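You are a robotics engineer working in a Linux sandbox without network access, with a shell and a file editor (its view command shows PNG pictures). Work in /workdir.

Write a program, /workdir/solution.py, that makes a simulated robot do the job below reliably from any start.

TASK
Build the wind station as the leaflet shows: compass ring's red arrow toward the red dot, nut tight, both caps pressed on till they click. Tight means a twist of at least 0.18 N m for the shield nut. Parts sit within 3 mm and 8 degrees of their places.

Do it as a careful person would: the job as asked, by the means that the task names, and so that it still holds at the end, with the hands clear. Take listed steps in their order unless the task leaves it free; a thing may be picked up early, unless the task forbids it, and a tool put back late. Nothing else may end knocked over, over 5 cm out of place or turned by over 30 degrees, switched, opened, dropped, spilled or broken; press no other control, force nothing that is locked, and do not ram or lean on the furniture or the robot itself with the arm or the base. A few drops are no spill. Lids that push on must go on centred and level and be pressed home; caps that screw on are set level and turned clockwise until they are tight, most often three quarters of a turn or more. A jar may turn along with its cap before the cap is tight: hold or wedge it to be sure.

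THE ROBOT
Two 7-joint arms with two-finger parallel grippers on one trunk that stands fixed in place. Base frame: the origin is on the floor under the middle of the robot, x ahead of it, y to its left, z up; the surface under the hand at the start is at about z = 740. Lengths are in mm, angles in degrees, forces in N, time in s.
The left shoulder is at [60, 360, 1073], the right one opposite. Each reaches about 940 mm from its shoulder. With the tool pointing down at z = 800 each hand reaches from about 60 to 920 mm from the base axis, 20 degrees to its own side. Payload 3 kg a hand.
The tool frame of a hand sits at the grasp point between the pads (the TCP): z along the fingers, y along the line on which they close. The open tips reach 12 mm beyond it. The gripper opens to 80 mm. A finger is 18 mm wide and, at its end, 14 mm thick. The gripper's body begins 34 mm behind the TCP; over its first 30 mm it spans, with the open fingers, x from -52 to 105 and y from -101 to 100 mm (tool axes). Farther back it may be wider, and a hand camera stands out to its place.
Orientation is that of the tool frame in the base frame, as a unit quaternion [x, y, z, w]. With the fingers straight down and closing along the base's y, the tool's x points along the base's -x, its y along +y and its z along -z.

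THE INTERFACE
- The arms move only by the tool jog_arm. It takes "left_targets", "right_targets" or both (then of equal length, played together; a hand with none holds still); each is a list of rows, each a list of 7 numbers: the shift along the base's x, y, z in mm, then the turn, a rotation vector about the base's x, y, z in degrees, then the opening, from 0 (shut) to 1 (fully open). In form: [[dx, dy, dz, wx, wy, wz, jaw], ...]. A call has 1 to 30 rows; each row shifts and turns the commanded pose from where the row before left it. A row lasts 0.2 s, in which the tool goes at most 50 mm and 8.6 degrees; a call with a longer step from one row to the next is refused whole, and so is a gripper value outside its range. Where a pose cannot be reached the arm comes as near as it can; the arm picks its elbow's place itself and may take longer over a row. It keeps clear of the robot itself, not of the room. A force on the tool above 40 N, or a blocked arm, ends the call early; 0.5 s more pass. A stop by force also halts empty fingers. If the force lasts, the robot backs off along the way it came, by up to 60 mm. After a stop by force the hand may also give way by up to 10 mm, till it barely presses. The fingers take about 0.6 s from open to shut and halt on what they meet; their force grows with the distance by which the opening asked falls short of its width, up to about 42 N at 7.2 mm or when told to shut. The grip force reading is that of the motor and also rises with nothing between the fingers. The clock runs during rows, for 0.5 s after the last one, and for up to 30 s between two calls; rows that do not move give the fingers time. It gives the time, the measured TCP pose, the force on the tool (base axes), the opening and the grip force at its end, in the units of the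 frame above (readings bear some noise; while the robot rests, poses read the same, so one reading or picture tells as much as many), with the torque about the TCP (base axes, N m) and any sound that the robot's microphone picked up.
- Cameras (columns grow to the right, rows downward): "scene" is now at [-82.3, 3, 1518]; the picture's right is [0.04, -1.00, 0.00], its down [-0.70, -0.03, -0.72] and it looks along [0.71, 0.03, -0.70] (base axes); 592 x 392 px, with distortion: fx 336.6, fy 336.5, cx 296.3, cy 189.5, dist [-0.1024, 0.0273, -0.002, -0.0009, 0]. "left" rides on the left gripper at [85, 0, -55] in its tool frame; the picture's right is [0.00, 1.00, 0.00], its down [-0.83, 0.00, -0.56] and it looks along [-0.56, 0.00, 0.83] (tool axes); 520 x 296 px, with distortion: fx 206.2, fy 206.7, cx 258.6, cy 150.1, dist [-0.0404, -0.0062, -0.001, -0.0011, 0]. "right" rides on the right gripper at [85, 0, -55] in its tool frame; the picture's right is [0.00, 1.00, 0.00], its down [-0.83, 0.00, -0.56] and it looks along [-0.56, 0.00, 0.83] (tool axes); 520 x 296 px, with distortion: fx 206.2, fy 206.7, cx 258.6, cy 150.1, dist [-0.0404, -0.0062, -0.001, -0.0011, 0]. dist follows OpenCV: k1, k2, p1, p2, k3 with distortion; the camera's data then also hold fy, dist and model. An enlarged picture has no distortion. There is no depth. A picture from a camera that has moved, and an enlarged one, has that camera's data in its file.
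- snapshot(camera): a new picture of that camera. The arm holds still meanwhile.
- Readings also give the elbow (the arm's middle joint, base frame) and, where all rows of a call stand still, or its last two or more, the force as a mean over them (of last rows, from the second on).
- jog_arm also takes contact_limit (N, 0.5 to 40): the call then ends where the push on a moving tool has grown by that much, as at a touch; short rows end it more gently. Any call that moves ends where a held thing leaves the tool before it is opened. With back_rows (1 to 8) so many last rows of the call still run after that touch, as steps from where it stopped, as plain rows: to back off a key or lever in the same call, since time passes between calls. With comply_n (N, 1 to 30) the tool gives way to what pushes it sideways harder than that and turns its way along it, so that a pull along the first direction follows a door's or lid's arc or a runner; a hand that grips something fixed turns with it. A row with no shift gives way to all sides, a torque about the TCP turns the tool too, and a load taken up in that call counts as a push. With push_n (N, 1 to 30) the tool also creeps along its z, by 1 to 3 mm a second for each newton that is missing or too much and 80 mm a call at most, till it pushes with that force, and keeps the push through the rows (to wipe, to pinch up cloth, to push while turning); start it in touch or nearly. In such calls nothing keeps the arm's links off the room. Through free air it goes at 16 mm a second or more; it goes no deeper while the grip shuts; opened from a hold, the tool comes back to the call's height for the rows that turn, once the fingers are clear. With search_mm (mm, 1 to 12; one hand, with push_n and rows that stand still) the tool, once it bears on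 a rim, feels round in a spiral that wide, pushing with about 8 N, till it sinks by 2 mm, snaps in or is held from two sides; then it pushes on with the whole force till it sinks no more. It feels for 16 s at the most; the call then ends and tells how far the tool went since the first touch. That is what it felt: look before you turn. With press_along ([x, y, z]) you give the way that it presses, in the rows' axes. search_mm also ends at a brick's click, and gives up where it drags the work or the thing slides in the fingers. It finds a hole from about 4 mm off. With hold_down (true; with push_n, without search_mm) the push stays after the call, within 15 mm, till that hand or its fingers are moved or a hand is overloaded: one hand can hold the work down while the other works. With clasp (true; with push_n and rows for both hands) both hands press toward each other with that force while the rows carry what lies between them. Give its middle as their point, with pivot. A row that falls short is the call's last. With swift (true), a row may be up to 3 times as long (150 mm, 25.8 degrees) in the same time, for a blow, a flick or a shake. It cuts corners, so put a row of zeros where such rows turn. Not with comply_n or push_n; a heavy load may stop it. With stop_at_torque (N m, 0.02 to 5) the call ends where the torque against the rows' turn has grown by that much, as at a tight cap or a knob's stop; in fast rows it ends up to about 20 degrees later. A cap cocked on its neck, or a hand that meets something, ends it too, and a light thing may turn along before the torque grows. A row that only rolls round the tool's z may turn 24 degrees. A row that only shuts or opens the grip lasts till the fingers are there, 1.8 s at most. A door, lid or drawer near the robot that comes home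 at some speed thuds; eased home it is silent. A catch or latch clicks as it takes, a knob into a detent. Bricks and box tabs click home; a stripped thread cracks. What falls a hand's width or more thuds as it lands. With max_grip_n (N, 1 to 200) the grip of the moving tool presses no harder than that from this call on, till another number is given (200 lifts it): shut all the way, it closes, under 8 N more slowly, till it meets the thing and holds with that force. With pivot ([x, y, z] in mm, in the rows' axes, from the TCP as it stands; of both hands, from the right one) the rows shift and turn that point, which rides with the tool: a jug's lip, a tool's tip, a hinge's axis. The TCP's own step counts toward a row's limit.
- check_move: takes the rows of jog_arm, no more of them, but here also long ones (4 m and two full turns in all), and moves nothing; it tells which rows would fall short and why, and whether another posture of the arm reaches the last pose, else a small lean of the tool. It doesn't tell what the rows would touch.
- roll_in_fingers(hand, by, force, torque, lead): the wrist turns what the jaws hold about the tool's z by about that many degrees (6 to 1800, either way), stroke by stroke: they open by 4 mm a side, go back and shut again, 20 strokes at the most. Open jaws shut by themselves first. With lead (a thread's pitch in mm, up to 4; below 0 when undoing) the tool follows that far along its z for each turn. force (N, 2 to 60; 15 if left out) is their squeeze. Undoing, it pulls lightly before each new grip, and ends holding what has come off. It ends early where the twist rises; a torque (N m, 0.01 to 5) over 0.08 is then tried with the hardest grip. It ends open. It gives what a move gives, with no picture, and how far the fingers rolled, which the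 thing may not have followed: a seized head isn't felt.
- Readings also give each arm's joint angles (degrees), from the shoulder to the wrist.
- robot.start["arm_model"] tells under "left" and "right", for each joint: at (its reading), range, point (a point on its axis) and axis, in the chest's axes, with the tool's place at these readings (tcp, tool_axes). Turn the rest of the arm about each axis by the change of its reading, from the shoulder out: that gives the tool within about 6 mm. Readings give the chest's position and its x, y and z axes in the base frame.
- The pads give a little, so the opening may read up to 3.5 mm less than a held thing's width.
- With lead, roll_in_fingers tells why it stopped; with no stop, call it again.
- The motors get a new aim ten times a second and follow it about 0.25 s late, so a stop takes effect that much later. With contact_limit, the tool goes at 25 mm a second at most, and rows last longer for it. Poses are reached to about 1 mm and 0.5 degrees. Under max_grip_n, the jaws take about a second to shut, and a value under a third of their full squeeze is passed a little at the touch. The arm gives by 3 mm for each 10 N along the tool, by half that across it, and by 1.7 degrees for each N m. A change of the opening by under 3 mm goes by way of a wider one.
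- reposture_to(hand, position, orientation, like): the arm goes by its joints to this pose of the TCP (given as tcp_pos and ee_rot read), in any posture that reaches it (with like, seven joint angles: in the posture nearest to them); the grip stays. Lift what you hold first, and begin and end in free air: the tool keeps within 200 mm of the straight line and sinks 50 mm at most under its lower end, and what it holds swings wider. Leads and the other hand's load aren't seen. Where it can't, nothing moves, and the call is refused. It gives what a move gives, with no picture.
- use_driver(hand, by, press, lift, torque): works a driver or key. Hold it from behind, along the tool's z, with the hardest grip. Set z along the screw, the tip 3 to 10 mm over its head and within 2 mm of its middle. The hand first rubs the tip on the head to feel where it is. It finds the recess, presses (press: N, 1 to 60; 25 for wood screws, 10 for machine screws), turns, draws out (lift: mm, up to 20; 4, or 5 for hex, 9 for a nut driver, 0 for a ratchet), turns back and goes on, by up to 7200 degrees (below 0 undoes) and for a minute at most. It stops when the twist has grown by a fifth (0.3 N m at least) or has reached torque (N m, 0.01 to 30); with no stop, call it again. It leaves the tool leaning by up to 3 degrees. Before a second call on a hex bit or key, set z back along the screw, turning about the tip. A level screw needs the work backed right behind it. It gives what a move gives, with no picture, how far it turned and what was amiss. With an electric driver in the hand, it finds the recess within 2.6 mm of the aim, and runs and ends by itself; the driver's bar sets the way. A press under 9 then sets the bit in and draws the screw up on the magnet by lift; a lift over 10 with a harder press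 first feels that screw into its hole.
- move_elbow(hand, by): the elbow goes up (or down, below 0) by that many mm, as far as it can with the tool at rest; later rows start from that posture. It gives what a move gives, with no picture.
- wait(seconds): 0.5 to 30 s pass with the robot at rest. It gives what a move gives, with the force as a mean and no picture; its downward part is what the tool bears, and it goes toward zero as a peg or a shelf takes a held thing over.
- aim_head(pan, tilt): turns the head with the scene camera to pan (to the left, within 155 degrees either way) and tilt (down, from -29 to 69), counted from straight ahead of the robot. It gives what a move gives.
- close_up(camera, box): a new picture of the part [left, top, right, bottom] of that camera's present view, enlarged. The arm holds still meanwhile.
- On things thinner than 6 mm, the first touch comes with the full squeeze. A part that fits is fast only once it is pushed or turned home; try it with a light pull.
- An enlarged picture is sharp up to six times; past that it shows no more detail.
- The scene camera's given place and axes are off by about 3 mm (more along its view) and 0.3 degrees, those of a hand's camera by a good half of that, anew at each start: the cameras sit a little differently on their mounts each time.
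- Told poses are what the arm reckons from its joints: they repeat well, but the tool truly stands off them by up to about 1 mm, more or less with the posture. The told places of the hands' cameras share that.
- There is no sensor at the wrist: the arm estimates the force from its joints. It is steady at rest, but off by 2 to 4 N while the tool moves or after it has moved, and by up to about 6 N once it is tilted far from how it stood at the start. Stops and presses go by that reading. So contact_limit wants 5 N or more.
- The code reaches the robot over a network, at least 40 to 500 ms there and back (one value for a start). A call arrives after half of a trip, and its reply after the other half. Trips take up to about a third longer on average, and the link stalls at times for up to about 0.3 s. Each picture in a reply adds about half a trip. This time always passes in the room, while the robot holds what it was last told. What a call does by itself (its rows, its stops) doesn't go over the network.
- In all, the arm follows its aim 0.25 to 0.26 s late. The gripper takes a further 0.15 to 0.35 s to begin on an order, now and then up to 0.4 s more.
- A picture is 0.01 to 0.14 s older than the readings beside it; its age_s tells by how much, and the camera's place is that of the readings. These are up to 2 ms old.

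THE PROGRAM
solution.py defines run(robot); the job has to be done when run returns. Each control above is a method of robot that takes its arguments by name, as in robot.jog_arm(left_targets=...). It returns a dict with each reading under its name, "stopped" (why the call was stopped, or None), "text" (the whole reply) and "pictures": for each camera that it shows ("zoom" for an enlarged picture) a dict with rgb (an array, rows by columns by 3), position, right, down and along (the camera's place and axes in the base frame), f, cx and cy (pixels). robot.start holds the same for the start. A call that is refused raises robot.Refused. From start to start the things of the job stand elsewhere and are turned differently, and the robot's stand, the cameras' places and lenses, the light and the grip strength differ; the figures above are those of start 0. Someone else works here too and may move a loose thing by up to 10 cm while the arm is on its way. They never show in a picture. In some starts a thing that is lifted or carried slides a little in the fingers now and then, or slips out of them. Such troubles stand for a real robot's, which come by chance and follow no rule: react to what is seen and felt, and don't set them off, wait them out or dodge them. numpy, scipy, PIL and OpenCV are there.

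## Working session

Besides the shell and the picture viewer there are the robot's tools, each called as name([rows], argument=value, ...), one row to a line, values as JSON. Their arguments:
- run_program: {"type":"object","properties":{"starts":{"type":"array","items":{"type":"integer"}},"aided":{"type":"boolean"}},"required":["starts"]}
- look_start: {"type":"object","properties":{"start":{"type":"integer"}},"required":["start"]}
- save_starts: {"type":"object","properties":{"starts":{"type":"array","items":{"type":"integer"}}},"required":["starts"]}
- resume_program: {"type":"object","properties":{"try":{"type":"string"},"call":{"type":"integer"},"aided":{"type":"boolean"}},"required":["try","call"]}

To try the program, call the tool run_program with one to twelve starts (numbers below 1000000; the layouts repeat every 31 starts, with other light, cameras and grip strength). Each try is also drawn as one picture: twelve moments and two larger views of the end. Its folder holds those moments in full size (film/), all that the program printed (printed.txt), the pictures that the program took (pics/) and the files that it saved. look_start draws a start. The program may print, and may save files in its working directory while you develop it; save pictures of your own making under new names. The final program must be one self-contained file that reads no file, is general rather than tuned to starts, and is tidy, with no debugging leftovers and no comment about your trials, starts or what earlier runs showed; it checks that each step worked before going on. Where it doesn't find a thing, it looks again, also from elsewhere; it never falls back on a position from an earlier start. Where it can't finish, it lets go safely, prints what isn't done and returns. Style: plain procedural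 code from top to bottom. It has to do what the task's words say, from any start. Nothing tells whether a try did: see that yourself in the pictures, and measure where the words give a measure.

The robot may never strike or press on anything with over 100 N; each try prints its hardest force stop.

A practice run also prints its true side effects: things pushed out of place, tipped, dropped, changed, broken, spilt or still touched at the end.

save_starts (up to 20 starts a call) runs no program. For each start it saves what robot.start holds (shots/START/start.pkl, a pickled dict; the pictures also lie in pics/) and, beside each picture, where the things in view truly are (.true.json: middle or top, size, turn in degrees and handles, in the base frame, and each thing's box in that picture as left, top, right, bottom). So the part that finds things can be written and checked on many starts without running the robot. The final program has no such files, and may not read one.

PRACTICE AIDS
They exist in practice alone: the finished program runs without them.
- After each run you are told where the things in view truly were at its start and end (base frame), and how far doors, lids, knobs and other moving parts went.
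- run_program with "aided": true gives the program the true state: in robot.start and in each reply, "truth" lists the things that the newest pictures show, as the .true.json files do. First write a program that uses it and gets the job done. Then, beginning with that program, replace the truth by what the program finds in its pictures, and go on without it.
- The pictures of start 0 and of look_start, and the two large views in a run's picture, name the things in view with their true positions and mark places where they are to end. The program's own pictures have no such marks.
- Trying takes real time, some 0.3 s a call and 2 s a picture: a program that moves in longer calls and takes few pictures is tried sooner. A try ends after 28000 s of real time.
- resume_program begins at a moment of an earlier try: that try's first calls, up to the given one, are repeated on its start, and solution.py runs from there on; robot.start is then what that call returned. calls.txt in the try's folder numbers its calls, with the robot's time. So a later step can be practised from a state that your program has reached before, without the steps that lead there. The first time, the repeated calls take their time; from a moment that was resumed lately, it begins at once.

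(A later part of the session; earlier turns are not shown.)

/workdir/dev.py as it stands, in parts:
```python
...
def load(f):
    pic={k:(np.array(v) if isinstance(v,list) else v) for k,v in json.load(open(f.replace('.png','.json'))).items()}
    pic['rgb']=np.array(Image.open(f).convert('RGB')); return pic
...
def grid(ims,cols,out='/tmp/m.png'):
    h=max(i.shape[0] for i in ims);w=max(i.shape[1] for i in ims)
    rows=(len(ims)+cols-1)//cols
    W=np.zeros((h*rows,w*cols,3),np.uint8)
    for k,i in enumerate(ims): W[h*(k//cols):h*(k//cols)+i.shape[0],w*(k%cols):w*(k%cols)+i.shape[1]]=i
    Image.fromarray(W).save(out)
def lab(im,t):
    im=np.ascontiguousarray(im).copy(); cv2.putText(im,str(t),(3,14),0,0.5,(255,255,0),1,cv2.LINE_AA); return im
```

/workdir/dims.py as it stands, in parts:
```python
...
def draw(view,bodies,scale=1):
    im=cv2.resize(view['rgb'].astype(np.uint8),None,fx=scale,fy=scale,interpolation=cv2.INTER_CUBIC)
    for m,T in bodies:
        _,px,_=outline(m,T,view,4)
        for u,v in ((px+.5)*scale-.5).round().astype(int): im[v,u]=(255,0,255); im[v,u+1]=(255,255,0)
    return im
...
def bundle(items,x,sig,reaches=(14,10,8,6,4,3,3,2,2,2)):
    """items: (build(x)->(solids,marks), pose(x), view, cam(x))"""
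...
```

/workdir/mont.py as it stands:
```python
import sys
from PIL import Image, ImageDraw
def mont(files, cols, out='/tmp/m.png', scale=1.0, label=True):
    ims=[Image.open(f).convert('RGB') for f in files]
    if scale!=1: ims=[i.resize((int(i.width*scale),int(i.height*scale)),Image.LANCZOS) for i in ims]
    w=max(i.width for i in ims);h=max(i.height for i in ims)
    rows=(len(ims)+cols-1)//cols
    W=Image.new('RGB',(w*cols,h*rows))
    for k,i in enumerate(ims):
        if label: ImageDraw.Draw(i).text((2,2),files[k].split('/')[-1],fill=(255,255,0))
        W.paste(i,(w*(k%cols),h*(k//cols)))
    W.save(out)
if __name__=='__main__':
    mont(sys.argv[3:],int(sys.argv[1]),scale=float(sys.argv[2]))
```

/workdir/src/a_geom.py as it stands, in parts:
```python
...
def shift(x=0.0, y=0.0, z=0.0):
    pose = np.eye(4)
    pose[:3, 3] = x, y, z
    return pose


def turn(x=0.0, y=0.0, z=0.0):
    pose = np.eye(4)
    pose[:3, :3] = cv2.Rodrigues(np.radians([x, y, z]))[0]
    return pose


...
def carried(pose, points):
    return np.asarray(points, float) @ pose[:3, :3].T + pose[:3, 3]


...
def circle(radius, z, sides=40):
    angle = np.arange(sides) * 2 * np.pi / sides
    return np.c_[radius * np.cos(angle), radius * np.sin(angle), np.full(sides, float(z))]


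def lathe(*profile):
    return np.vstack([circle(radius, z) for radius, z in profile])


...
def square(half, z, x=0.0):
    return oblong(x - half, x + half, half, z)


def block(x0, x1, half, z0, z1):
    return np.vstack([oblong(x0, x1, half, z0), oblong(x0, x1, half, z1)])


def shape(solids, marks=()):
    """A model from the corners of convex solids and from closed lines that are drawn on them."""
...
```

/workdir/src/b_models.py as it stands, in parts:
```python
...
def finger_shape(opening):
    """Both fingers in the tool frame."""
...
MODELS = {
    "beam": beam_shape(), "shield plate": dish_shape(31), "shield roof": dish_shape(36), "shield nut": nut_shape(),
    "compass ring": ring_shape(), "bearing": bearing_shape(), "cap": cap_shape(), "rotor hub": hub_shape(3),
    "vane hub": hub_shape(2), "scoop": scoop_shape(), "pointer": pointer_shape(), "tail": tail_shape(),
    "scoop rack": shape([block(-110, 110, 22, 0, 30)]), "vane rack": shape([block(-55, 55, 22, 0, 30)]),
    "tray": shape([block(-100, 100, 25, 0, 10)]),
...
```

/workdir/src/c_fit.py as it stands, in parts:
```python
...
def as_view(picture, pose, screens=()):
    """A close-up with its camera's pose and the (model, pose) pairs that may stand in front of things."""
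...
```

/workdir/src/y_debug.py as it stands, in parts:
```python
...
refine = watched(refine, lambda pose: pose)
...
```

```bash
cd /workdir; cat > lg.sh <<'E'
#!/bin/bash
# lg.sh dir pattern
grep -a "${2:-PLAN\|PART\|SEEN\|FIT\|contact\|push\|>>\|CHECK\|TURN\|DRAG\|GOAL\|Error}" runs/$1/printed.txt | sed "s/ q\[[^]]*\]//; s/ T\[[^]]*\]//; s/stopped in row \([0-9]*\) ([a-z]* hand): the force on the tool changed.*/STOP\1/; s/'//g; s/, /,/g; s/^ *//" | cut -c1-${3:-170}
E
chmod +x lg.sh; ./lg.sh 013_start0 | tail -n +7
```

```text
PLAN compass ring 7.0 [625.96 -186.35 756.16 | y-119.9 p-35.0 r-180.0] [829.35 -166.62 793.36 | y14.9 p-35.0 r180.0]
FIT 7 compass ring 0.91 [626.68 -185.89 740.02 | y45.3 p0.0 r0.0] d=[0.99,0.92,0.02,0.0,0.0,0.14]
FIT 8 compass ring 0.89 [-9.39 -0.01 13.87 | y-161.8 p33.3 r-169.5] d=[-0.46,-0.51,0.01,-0.21,0.22,0.03]
FIT 9 beam 0.70 [830.04 -31.77 738.70 | y-90.1 p0.0 r0.0] d=[-0.1,-0.3,0.0,0.0,0.0,0.0]
GOAL [829.63 -166.89 793.95 | y14.9 p-34.7 r-179.7]
67.9 r jog [830.2,-166.4,814.6] F[1.1,1.9,-1.3] w57.3 g25 {contact_limit: 6} 
PART [134.47 0.52 59.15 | y-90.0 p-0.2 r-0.1]
70.2 r jog [829.9,-166.3,794.5] F[2.2,1.5,0.4] w57.3 g24 {contact_limit: 8} 
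PART [134.38 0.22 39.05 | y-89.9 p-0.2 r-0.1]
FIT 10 compass ring 0.68 [-9.43 -0.04 13.95 | y-161.7 p33.1 r-169.6] d=[-0.04,-0.02,0.08,0.01,0.14,0.14]
FIT 11 compass ring 0.82 [830.30 -166.88 777.35 | y179.9 p-0.3 r0.1] d=[0.52,-0.11,0.15,-0.11,0.32,0.03]
SEEN compass ring [135.11 0.52 38.65 | y-90.0 p-0.3 r0.1] 0.82
PLAN bearing 4.9 [629.17 14.48 765.02 | y30.0 p-22.0 r180.0] [831.58 -166.78 818.72 | y-0.1 p-22.0 r180.0]
FIT 12 bearing 0.85 [628.72 12.61 749.60 | y0.0 p0.0 r0.0] d=[1.11,-0.97,-0.4,0.0,0.0,0.0]
FIT 13 bearing 0.95 [-8.00 -0.03 13.22 | y31.7 p-19.1 r168.4] d=[0.38,0.21,-0.01,-0.11,-0.25,-0.03]
FIT 14 beam 0.54 [829.94 -31.44 738.70 | y-90.1 p0.0 r0.0] d=[-0.1,0.33,0.0,0.0,0.0,0.0]
GOAL [832.09 -166.52 818.96 | y-0.4 p-22.2 r-179.9]
101.8 r jog [832.2,-166.3,855.0] F[3.0,2.8,0.2] w21.0 g24 {contact_limit: 6} 
PART [134.72 0.10 101.05 | y60.2 p0.2 r0.2]
105.2 r jog [832.5,-166.4,820.7] F[1.9,3.0,1.7] w21.0 g25 {contact_limit: 8} 
PART [134.86 0.40 66.75 | y60.3 p0.1 r0.1]
106.3 r jog [832.5,-166.4,820.7] F[1.7,2.9,3.1] w21.0 g25 {contact_limit: 8} 
PART [134.86 0.40 66.75 | y60.3 p0.1 r0.1]
107.4 r jog [832.5,-166.4,820.7] F[0.5,2.5,6.2] w21.0 g24 {contact_limit: 8} 
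PART [134.86 0.43 66.74 | y60.3 p0.0 r0.1]
FIT 15 bearing 0.81 [-8.17 0.01 13.29 | y31.8 p-19.2 r168.0] d=[-0.18,0.03,0.07,-0.34,-0.34,-0.03]
FIT 16 bearing 0.90 [829.64 -166.77 805.34 | y-30.1 p0.6 r-0.2] d=[-0.03,-0.33,1.64,0.13,0.66,0.0]
SEEN bearing [135.33 -0.03 66.64 | y60.0 p0.6 r-0.2] 0.9
PLAN vane hub 12.2 [656.86 -307.94 765.15 | y-79.7 p-20.0 r180.0] [831.76 -165.89 835.85 | y14.9 p-20.0 r180.0]
FIT 17 vane hub 0.87 [657.54 -304.44 739.03 | y100.5 p0.0 r0.0] d=[1.07,1.38,-0.97,0.0,0.0,0.16]
FIT 18 vane hub 0.77 [-11.66 -0.05 23.09 | y-180.0 p19.3 r-179.9] d=[-0.59,-0.56,0.21,-0.05,0.39,-0.0]
FIT 19 beam 0.57 [830.00 -31.52 738.70 | y-90.1 p0.0 r0.0] d=[0.06,-0.08,0.0,0.0,0.0,0.0]
GOAL [833.01 -165.76 836.35 | y14.8 p-19.3 r-179.9]
140.1 r jog [832.6,-165.6,865.7] F[1.7,3.5,-0.6] w17.6 g25 {contact_limit: 6} 
PART [134.78 -0.48 101.36 | y-74.7 p-0.1 r-0.2]
143.0 r jog [832.3,-165.3,838.2] F[1.9,3.3,0.2] w17.6 g26 {contact_limit: 8} 
PART [134.53 -0.78 73.86 | y-74.7 p-0.1 r-0.1]
144.1 r jog [832.4,-165.4,837.2] F[1.1,2.5,2.9] w17.6 g26 {contact_limit: 8} 
PART [134.57 -0.63 72.85 | y-74.7 p-0.0 r-0.2]
FIT 20 vane hub 0.74 [-11.84 -0.02 23.25 | y179.9 p19.7 r-179.7] d=[-0.18,0.03,0.16,-0.19,-0.35,-0.17]
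FIT 21 vane hub 0.84 [829.19 -166.50 810.72 | y-164.8 p0.5 r-0.0] d=[-0.55,0.03,0.02,0.17,-0.45,0.34]
SEEN vane hub [134.98 -0.55 72.02 | y-74.7 p0.5 r-0.0] 0.84
PLAN cap 6.1 [613.25 -84.85 766.22 | y30.0 p-22.0 r180.0] [831.49 -166.06 850.92 | y14.9 p-22.0 r180.0]
FIT 22 cap 0.43 [614.52 -86.17 749.52 | y0.0 p0.0 r0.0] d=[2.83,-0.42,-0.48,0.0,0.0,0.0]
FIT 23 cap 0.70 [-10.52 -0.06 16.99 | y31.9 p-19.3 r168.3] d=[-2.78,0.78,2.01,-0.1,-0.5,0.0]
FIT 24 beam 0.48 [830.81 -31.58 738.70 | y-90.1 p0.0 r0.0] d=[0.81,-0.06,0.0,0.0,0.0,0.0]
GOAL [833.69 -165.84 854.41 | y14.8 p-22.5 r-179.9]
176.6 r jog [832.9,-165.4,861.3] F[-2.3,-0.3,2.5] w20.3 g25 {contact_limit: 6} 
PART [134.45 -0.85 102.89 | y75.0 p0.3 r0.3]
178.1 r jog [832.5,-165.5,855.6] F[-2.7,-0.1,4.6] w20.3 g25 {contact_limit: 8} 
PART [134.55 -1.25 97.19 | y75.0 p0.3 r0.3]
181.6 r jog [832.3,-165.6,854.8] F[-7.3,-1.3,11.0] w20.0 g41 {push_n: 12,press_along: [0,0,-1]} 
>> heard: snap
PART [134.73 -1.44 96.39 | y75.1 p0.2 r0.1] [left_mean force,right_mean force,"right joints allow a turn about the tools z of",heard]
183.5 r jog [832.4,-165.5,854.6] F[-6.5,-2.0,16.4] w20.0 g41 {push_n: 18,press_along: [0,0,-1]} 
PART [134.58 -1.18 96.17 | y75.1 p-0.2 r0.3] [left_mean force,right_mean force,"right joints allow a turn about the tools z of"]
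185.4 r jog [832.6,-165.5,854.5] F[-9.0,-1.9,24.3] w20.0 g41 {push_n: 24,press_along: [0,0,-1]} 
PART [134.56 -0.90 96.05 | y75.1 p-0.5 r0.4] [left_mean force,right_mean force,"right joints allow a turn about the tools z of"]
187.4 r jog [833.4,-165.0,852.2] F[-7.3,-1.8,27.7] w20.2 g41 {push_n: 30,press_along: [0,0,-1]} 
PART [134.05 -0.02 93.74 | y75.1 p-0.7 r0.5] [left_mean force,right_mean force,"right joints allow a turn about the tools z of"]
FIT 25 cap 0.42 [-11.06 -0.28 16.70 | y31.8 p-18.9 r169.3] d=[-0.55,-0.22,-0.29,0.61,0.89,0.24]
FIT 26 cap 0.90 [828.89 -166.82 834.41 | y-15.1 p0.6 r-0.5] d=[-1.66,-0.23,-0.29,-0.37,0.68,-0.0]
SEEN cap [135.24 -1.66 95.71 | y75.0 p0.6 r-0.5] 0.9
CHECKPOINT cap clock 193.6
FIT 27 vane rack 0.93 [941.62 -266.22 739.16 | y-16.0 p0.0 r0.0] d=[0.2,2.02,-0.84,0.0,0.0,0.23]
DRAG -13.6564733573919
PLAN pointer 4.5 [764.00 -257.75 785.62 | y-106.0 p-22.3 r-180.0] [853.67 -160.29 844.80 | y15.2 p-25.0 r180.0]
FIT 28 pointer 0.86 [766.39 -257.98 769.48 | y-107.7 p2.7 r0.0] d=[2.66,0.7,0.02,0.0,-0.0,-1.65]
FIT 29 pointer 0.80 [-4.67 -0.05 14.69 | y0.1 p-27.2 r179.8] d=[0.1,-0.18,-0.55,-0.36,0.59,0.11]
FIT 30 vane hub 0.04 [828.69 -164.34 810.70 | y-170.9 p0.0 r0.0] d=[-1.85,2.25,0.0,0.0,0.0,-6.09]
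GOAL [851.56 -160.75 843.90 | y9.1 p-27.2 r-179.8]
237.1 r jog [851.1,-161.1,852.2] F[1.6,-0.4,-1.2] w12.2 g23 {contact_limit: 6} 
PART [128.92 23.01 98.30 | y99.2 p0.1 r0.2]
238.6 r jog [851.1,-160.9,844.3] F[1.4,-0.5,-0.2] w12.2 g24 {contact_limit: 8} 
PART [128.72 23.01 90.40 | y99.2 p0.1 r0.2]
FIT 31 pointer 0.79 [-4.75 -0.10 14.76 | y0.2 p-27.1 r179.6] d=[-0.09,-0.05,0.07,-0.15,0.04,-0.02]
FIT 32 pointer 0.06 [853.71 -161.78 826.69 | y17.1 p-0.0 r0.0] d=[-0.36,-1.52,-2.01,0.0,0.0,7.94]
SEEN pointer [130.15 23.15 87.99 | y107.2 p-0.0 r0.0] 0.06
TURN 174.84240758105994 285.0 [9,9,8,8,8,8,7,7,7,6,6,6,6,6,5,5,5] 5.271752063423888 [86,86,85,85,84,82,80,78,76,73,70,67,64,61,58,55,51]
251.4 r jog [800.6,-168.1,834.0] F[0.8,-1.1,0.0] w30.2 g0 {contact_limit: 8} 
FIT 33 vane hub 0.07 [828.34 -163.24 810.70 | y-90.6 p0.0 r0.0] d=[-0.35,1.09,0.0,0.0,0.0,-29.92]
TURN 75.08094224550291 144.92334982656286 [9,10,10,11,11,11,11,11,11,10,10] 2.0108956886749354 [51,55,58,61,64,68,71,74,76,79,81]
>> right hand out of reach,approached as far as the arm can: row 12 (row 12: the arm is stretched; short by 2.0 mm and 3.0 degrees)
CHECKPOINT end clock 265.9
```

```bash
cd /workdir && python3 mont.py 3 1.0 runs/013_start0/f0{08,09,13,18,22,23,24,26,29}.jpg
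```

```text
(no output)
```

View /tmp/m.png

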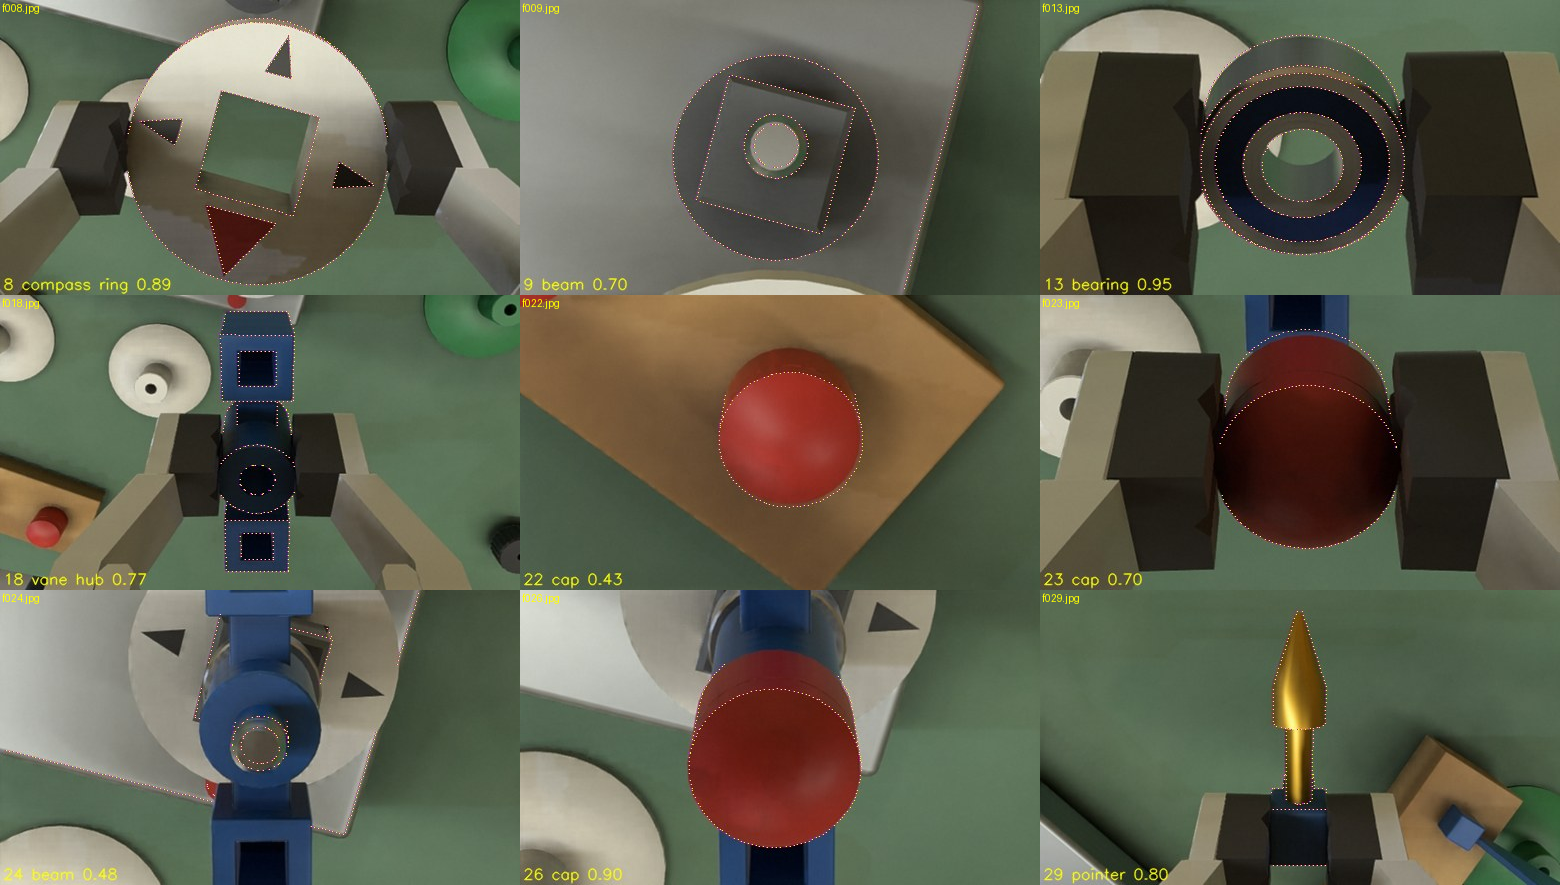

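```bash
cd /workdir && cat > vw.py <<'E'
from dims import *
def views(run):
    out={}
    for r in pickle.load(open(f'runs/{run}/views.pkl','rb')):
        v=as_view({'rgb':r['rgb'],'f':r['f'],'cx':r['centre'][0],'cy':r['centre'][1]},r['pose'],
                  [(MODELS[k] if k in MODELS else finger_shape(2*(h[1]-25.5)),p) for k,h,p in r['screens']])
        v.update(fit=r['fit'],guess=r['guess'],kind=r['kind'],tool=r['tool']); out[r['n']]=v
    return out
def P(pose):
    r = Rotation.from_matrix(pose[:3, :3]).as_euler("ZYX", degrees=True)
    return "[%.2f %.2f %.2f | y%.1f p%.1f r%.1f]" % (*pose[:3, 3], *r)
E
cat > d10.py <<'E'
from vw import *
A=views('009_start0');B=views('010_start0');C=views('013_start0')
print('free z fits')
for n,v in [('A7',A[7]),('A11',A[11]),('B1',B[1]),('B4',B[4]),('B5',B[5]),('B8',B[8]),('B9',B[9]),('C7',C[7]),('C11',C[11]),('C12',C[12]),('C16',C[16]),('C17',C[17]),('C21',C[21]),('C22',C[22]),('C26',C[26]),('C27',C[27]),('C28',C[28]),('A9',A[9]),('C9',C[9]),('C14',C[14])]:
    v['screens']=v['screens'][:1] if v['kind']!='beam' else v['screens']
    T,s=refine(MODELS[v['kind']],v['fit'],[v],(5,5,9,0,0,3),1.5); print(n,v['kind'],P(T),round(s,2))
print(P(A[2]['fit']),P(C[2]['fit']),P(A[1]['fit']),P(C[1]['fit']))
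# beam
def beam(x):
    sp=lathe((x['rs'],x['zp']),(x['rs'],x['zs']-x['cs']),(x['rt'],x['zs']))
    left=[lathe((20.3,x['zb']),(19.5,34),(13,x['zp'])),sp]; right=[lathe((x['rr'],x['zb']),(x['rr'],x['zr'])),block(-x['hq'],x['hq'],x['hq'],x['zr'],x['zp']),sp]
    mid=[block(-x['L'],x['L'],x['W'],0,x['zb']),lathe((x['rd'],x['zb']),(x['rd'],x['zd'])),lathe((x['ro'],x['zd']),(x['ro'],x['zo']-1.2),(x['rq'],x['zo']))]
    return mid+[s-[135,0,0] for s in left]+[s+[135,0,0] for s in right],[circle(5,x['zb'])+[135,-37,0]]
x=dict(rs=4,zp=65,zs=108,cs=1,rt=2.7,zb=24,rr=20,zr=38.5,hq=10.95,L=168,W=43.3,rd=14,zd=30,ro=2.9,zo=116,rq=2); sig={}
items=[]
for i,v in enumerate([A[5],A[6],A[9],C[9],C[14],B[11]]):
    T0=A[5]['fit'].copy(); T0[2,3]=738.4; x['x%d'%i]=x['y%d'%i]=0; sig['x%d'%i]=sig['y%d'%i]=0.03; c=v['pose'].copy()
    items.append((beam,lambda x,T0=T0,i=i:shift(x['x%d'%i]+x['X'],x['y%d'%i]+x['Y'])@T0@turn(z=x['A']),v,lambda x,c=c:c))
x.update(X=0,Y=0,A=0)
x=bundle(items,x,sig,(4,4,3,3,2,2)); print({k:round(v+(-1.6 if k[0]=='z' else 0),2) for k,v in x.items()})
it=items
def cap(x): return [lathe((x['r0'],0),(x['r1'],x['z1']),(7,15),(3,15.8))],[]
x2=dict(r0=10.6,r1=10.6,z1=13.5); sig={}; items=[]
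for i,(v,z) in enumerate([(C[22],749.3),(C[26],837.0),(C[23],None),(C[25],None)]):
    c=v['pose'].copy(); T0=v['fit'].copy()
    if z: 
        top=carried(T0,[0,0,13.5]); d=top-c[:3,3]; T0[:3,3]+=d*(z-T0[2,3])/d[2]
    else: T0=C[23]['guess'].copy(); T0[1,3]=0; T0[0,3]-=1.3
    for a in 'xyz': x2[a+'_%d'%i]=0
    sig['z_%d'%i]=0.02
    items.append((cap,lambda x,T0=T0,i=i:T0@shift(x['x_%d'%i],x['y_%d'%i],x['z_%d'%i]),v,lambda x,c=c:c))
x2=bundle(items,x2,sig); print({k:round(v,2) for k,v in x2.items()})
grid([lab(draw(v,[(shape(*b(x2)),p(x2))]),'%.2f'%v['q']) for b,p,v,c in items]+[lab(draw(v,[(shape(*b(x)),p(x))]),'%.2f'%v['q']) for b,p,v,c in it[3:5]],3)
E
python3 d10.py
```

```text
free z fits
A7 shield plate [730.42 -133.00 739.38 | y-0.9 p0.0 r0.0] 0.84
A11 shield plate [731.00 -37.01 739.19 | y1.0 p0.0 r0.0] 0.81
B1 shield plate [716.92 105.26 739.34 | y-0.6 p0.0 r0.0] 0.81
B4 shield plate [829.77 -31.96 799.99 | y-0.6 p0.0 r0.0] 0.78
B5 shield roof [823.34 -306.96 738.64 | y0.7 p0.0 r0.0] 0.8
B8 shield roof [829.91 -31.57 817.47 | y31.7 p0.0 r0.0] 0.84
B9 shield nut [669.60 -388.09 739.82 | y0.1 p0.0 r0.0] 0.73
C7 compass ring [626.68 -185.89 740.02 | y45.3 p0.0 r0.0] 0.91
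C11 compass ring [830.30 -166.88 777.37 | y179.9 p-0.3 r0.1] 0.66
C12 bearing [628.61 12.55 749.31 | y0.0 p0.0 r0.0] 0.83
C16 bearing [829.67 -166.77 805.40 | y-30.3 p0.6 r-0.2] 0.77
C17 vane hub [657.48 -304.13 738.17 | y100.5 p0.0 r0.0] 0.91
C21 vane hub [829.10 -166.52 810.58 | y-164.8 p0.5 r-0.0] 0.82
C22 cap [613.52 -86.72 746.34 | y0.1 p0.0 r0.0] 0.74
C26 cap [828.88 -166.82 834.39 | y-14.7 p0.6 r-0.5] 0.77
C27 vane rack [941.67 -266.22 738.68 | y-16.0 p0.0 r0.0] 0.92
C28 pointer [766.38 -257.99 769.52 | y-107.7 p2.7 r0.0] 0.84
A9 beam [830.08 -31.69 739.45 | y-92.0 p0.0 r0.0] 0.88
C9 beam [831.13 -31.79 738.89 | y-90.6 p0.0 r0.0] 0.75
C14 beam [831.24 -31.45 738.77 | y-90.6 p0.0 r0.0] 0.6
[1.12 0.22 -2.70 | y-0.0 p0.0 r0.0] [1.12 0.22 -2.70 | y-0.0 p0.0 r0.0] [0.09 -1.95 -0.81 | y-0.0 p0.0 r0.0] [0.09 -1.95 -0.81 | y-0.0 p0.0 r0.0]
{'rs': np.float64(3.99), 'zp': np.float64(64.21), 'zs': np.float64(107.43), 'cs': np.float64(2.3), 'rt': np.float64(2.98), 'zb': np.float64(22.03), 'rr': np.float64(19.98), 'zr': np.float64(37.19), 'hq': np.float64(10.97), 'L': np.float64(168.59), 'W': np.float64(42.94), 'rd': np.float64(14.01), 'zd': np.float64(29.37), 'ro': np.float64(2.96), 'zo': np.float64(115.56), 'rq': np.float64(2.0), 'x0': np.float64(0.01), 'y0': np.float64(-0.01), 'x1': np.float64(-0.01), 'y1': np.float64(0.03), 'x2': np.float64(0.1), 'y2': np.float64(-0.07), 'x3': np.float64(-0.03), 'y3': np.float64(-0.15), 'x4': np.float64(-0.03), 'y4': np.float64(0.12), 'x5': np.float64(-0.03), 'y5': np.float64(0.08), 'X': np.float64(-0.05), 'Y': np.float64(0.11), 'A': np.float64(-0.02)}
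{'r0': np.float64(10.54), 'r1': np.float64(10.53), 'z1': np.float64(11.8), 'x_0': np.float64(-0.47), 'y_0': np.float64(-0.24), 'z_0': np.float64(-0.01), 'x_1': np.float64(-0.77), 'y_1': np.float64(-0.43), 'z_1': np.float64(0.01), 'x_2': np.float64(-0.04), 'y_2': np.float64(0.06), 'z_2': np.float64(0.0), 'x_3': np.float64(-0.8), 'y_3': np.float64(-0.37), 'z_3': np.float64(0.0)}
```

View /tmp/m.png

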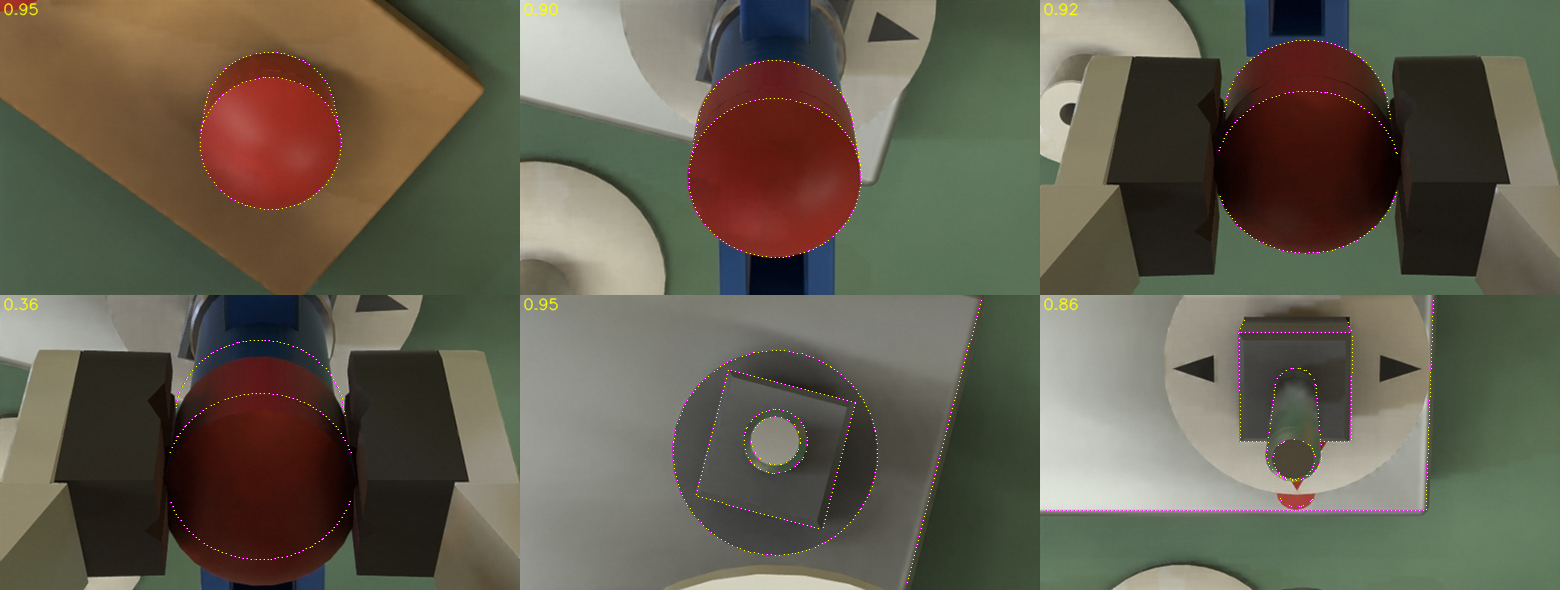

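```bash
cd /workdir && cat > d11.py <<'E'
from vw import *
C=views('013_start0')
def hub(x):
    solids, marks = [lathe((x['rb'], 0), (x['rb'], x['zb']))], [circle(x['bore'], x['zb'])]
    for angle in (0,180):
        solids += [carried(turn(z=angle), block(x['sx'] - x['h'], x['sx'] + x['h'], x['h'], 0, x['sz'])), carried(turn(z=angle), block(0, x['sx'], x['w'], 0, x['zw']))]
        marks.append(carried(turn(z=angle), square(x['hh'], x['sz'], x['sx'])))
    return solids,marks
x=dict(rb=9.5,zb=23.7,bore=4.15,sx=25.7,h=8.4,sz=18,w=5,zw=14,hh=4.35); sig={}; items=[]
for i,(v,z) in enumerate([(C[17],739.3),(C[21],812.3),(C[18],None)]):
    c=v['pose'].copy(); T0=v['fit'].copy()
    if z: T0[2,3]=z; sig['z_%d'%i]=0.02; v['screens']=v['screens'][:2]
    for a in 'xyzp': x[a+'_%d'%i]=0
    sig['p_%d'%i]=0.2
    items.append((hub,lambda x,T0=T0,i=i:T0@shift(x['x_%d'%i],x['y_%d'%i],x['z_%d'%i])@turn(y=x['p_%d'%i]),v,lambda x,c=c:c))
x=bundle(items,x,sig,(6,5,4,3,3,2,2)); print({k:float(round(v,2)) for k,v in x.items()},[v['q'] for _,_,v,_ in items])
for f in sorted(glob.glob('shots/*/pics/000_scene.true.json')):
    T=json.load(open(f))['things']; s=pickle.load(open(f.split('pics')[0]+'start.pkl','rb'))
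    print(f.split('/')[1],min(t['foot_top_z'][0] for t in T),s['chest position'][2],end=' | ')
E
python3 d11.py
```

```text
{'rb': 9.3, 'zb': 23.8, 'bore': 4.15, 'sx': 25.47, 'h': 8.32, 'sz': 17.73, 'w': 4.98, 'zw': 13.38, 'hh': 4.35, 'x_0': -0.13, 'y_0': 0.01, 'z_0': 0.0, 'p_0': -0.08, 'x_1': -0.68, 'y_1': 0.0, 'z_1': -0.0, 'p_1': 0.07, 'x_2': -0.58, 'y_2': 0.0, 'z_2': 0.99, 'p_2': 0.02} [np.float32(0.9488352), np.float32(0.8447038), np.float32(0.87869525)]
0 740.0 1073.2 | 1 740.0 1072.8 | 10 740.0 1073.1 | 100 740.0 1073.1 | 11 740.0 1073.0 | 131 740.0 1073.1 | 2 740.0 1073.0 | 3 740.0 1073.0 | 31 740.0 1072.9 | 38 740.0 1073.1 | 4 740.0 1073.2 | 5 740.0 1073.0 | 6 740.0 1073.0 | 62 740.0 1073.1 | 69 740.0 1073.1 | 7 740.0 1072.9 | 8 740.0 1073.0 | 9 740.0 1072.9 | 
```

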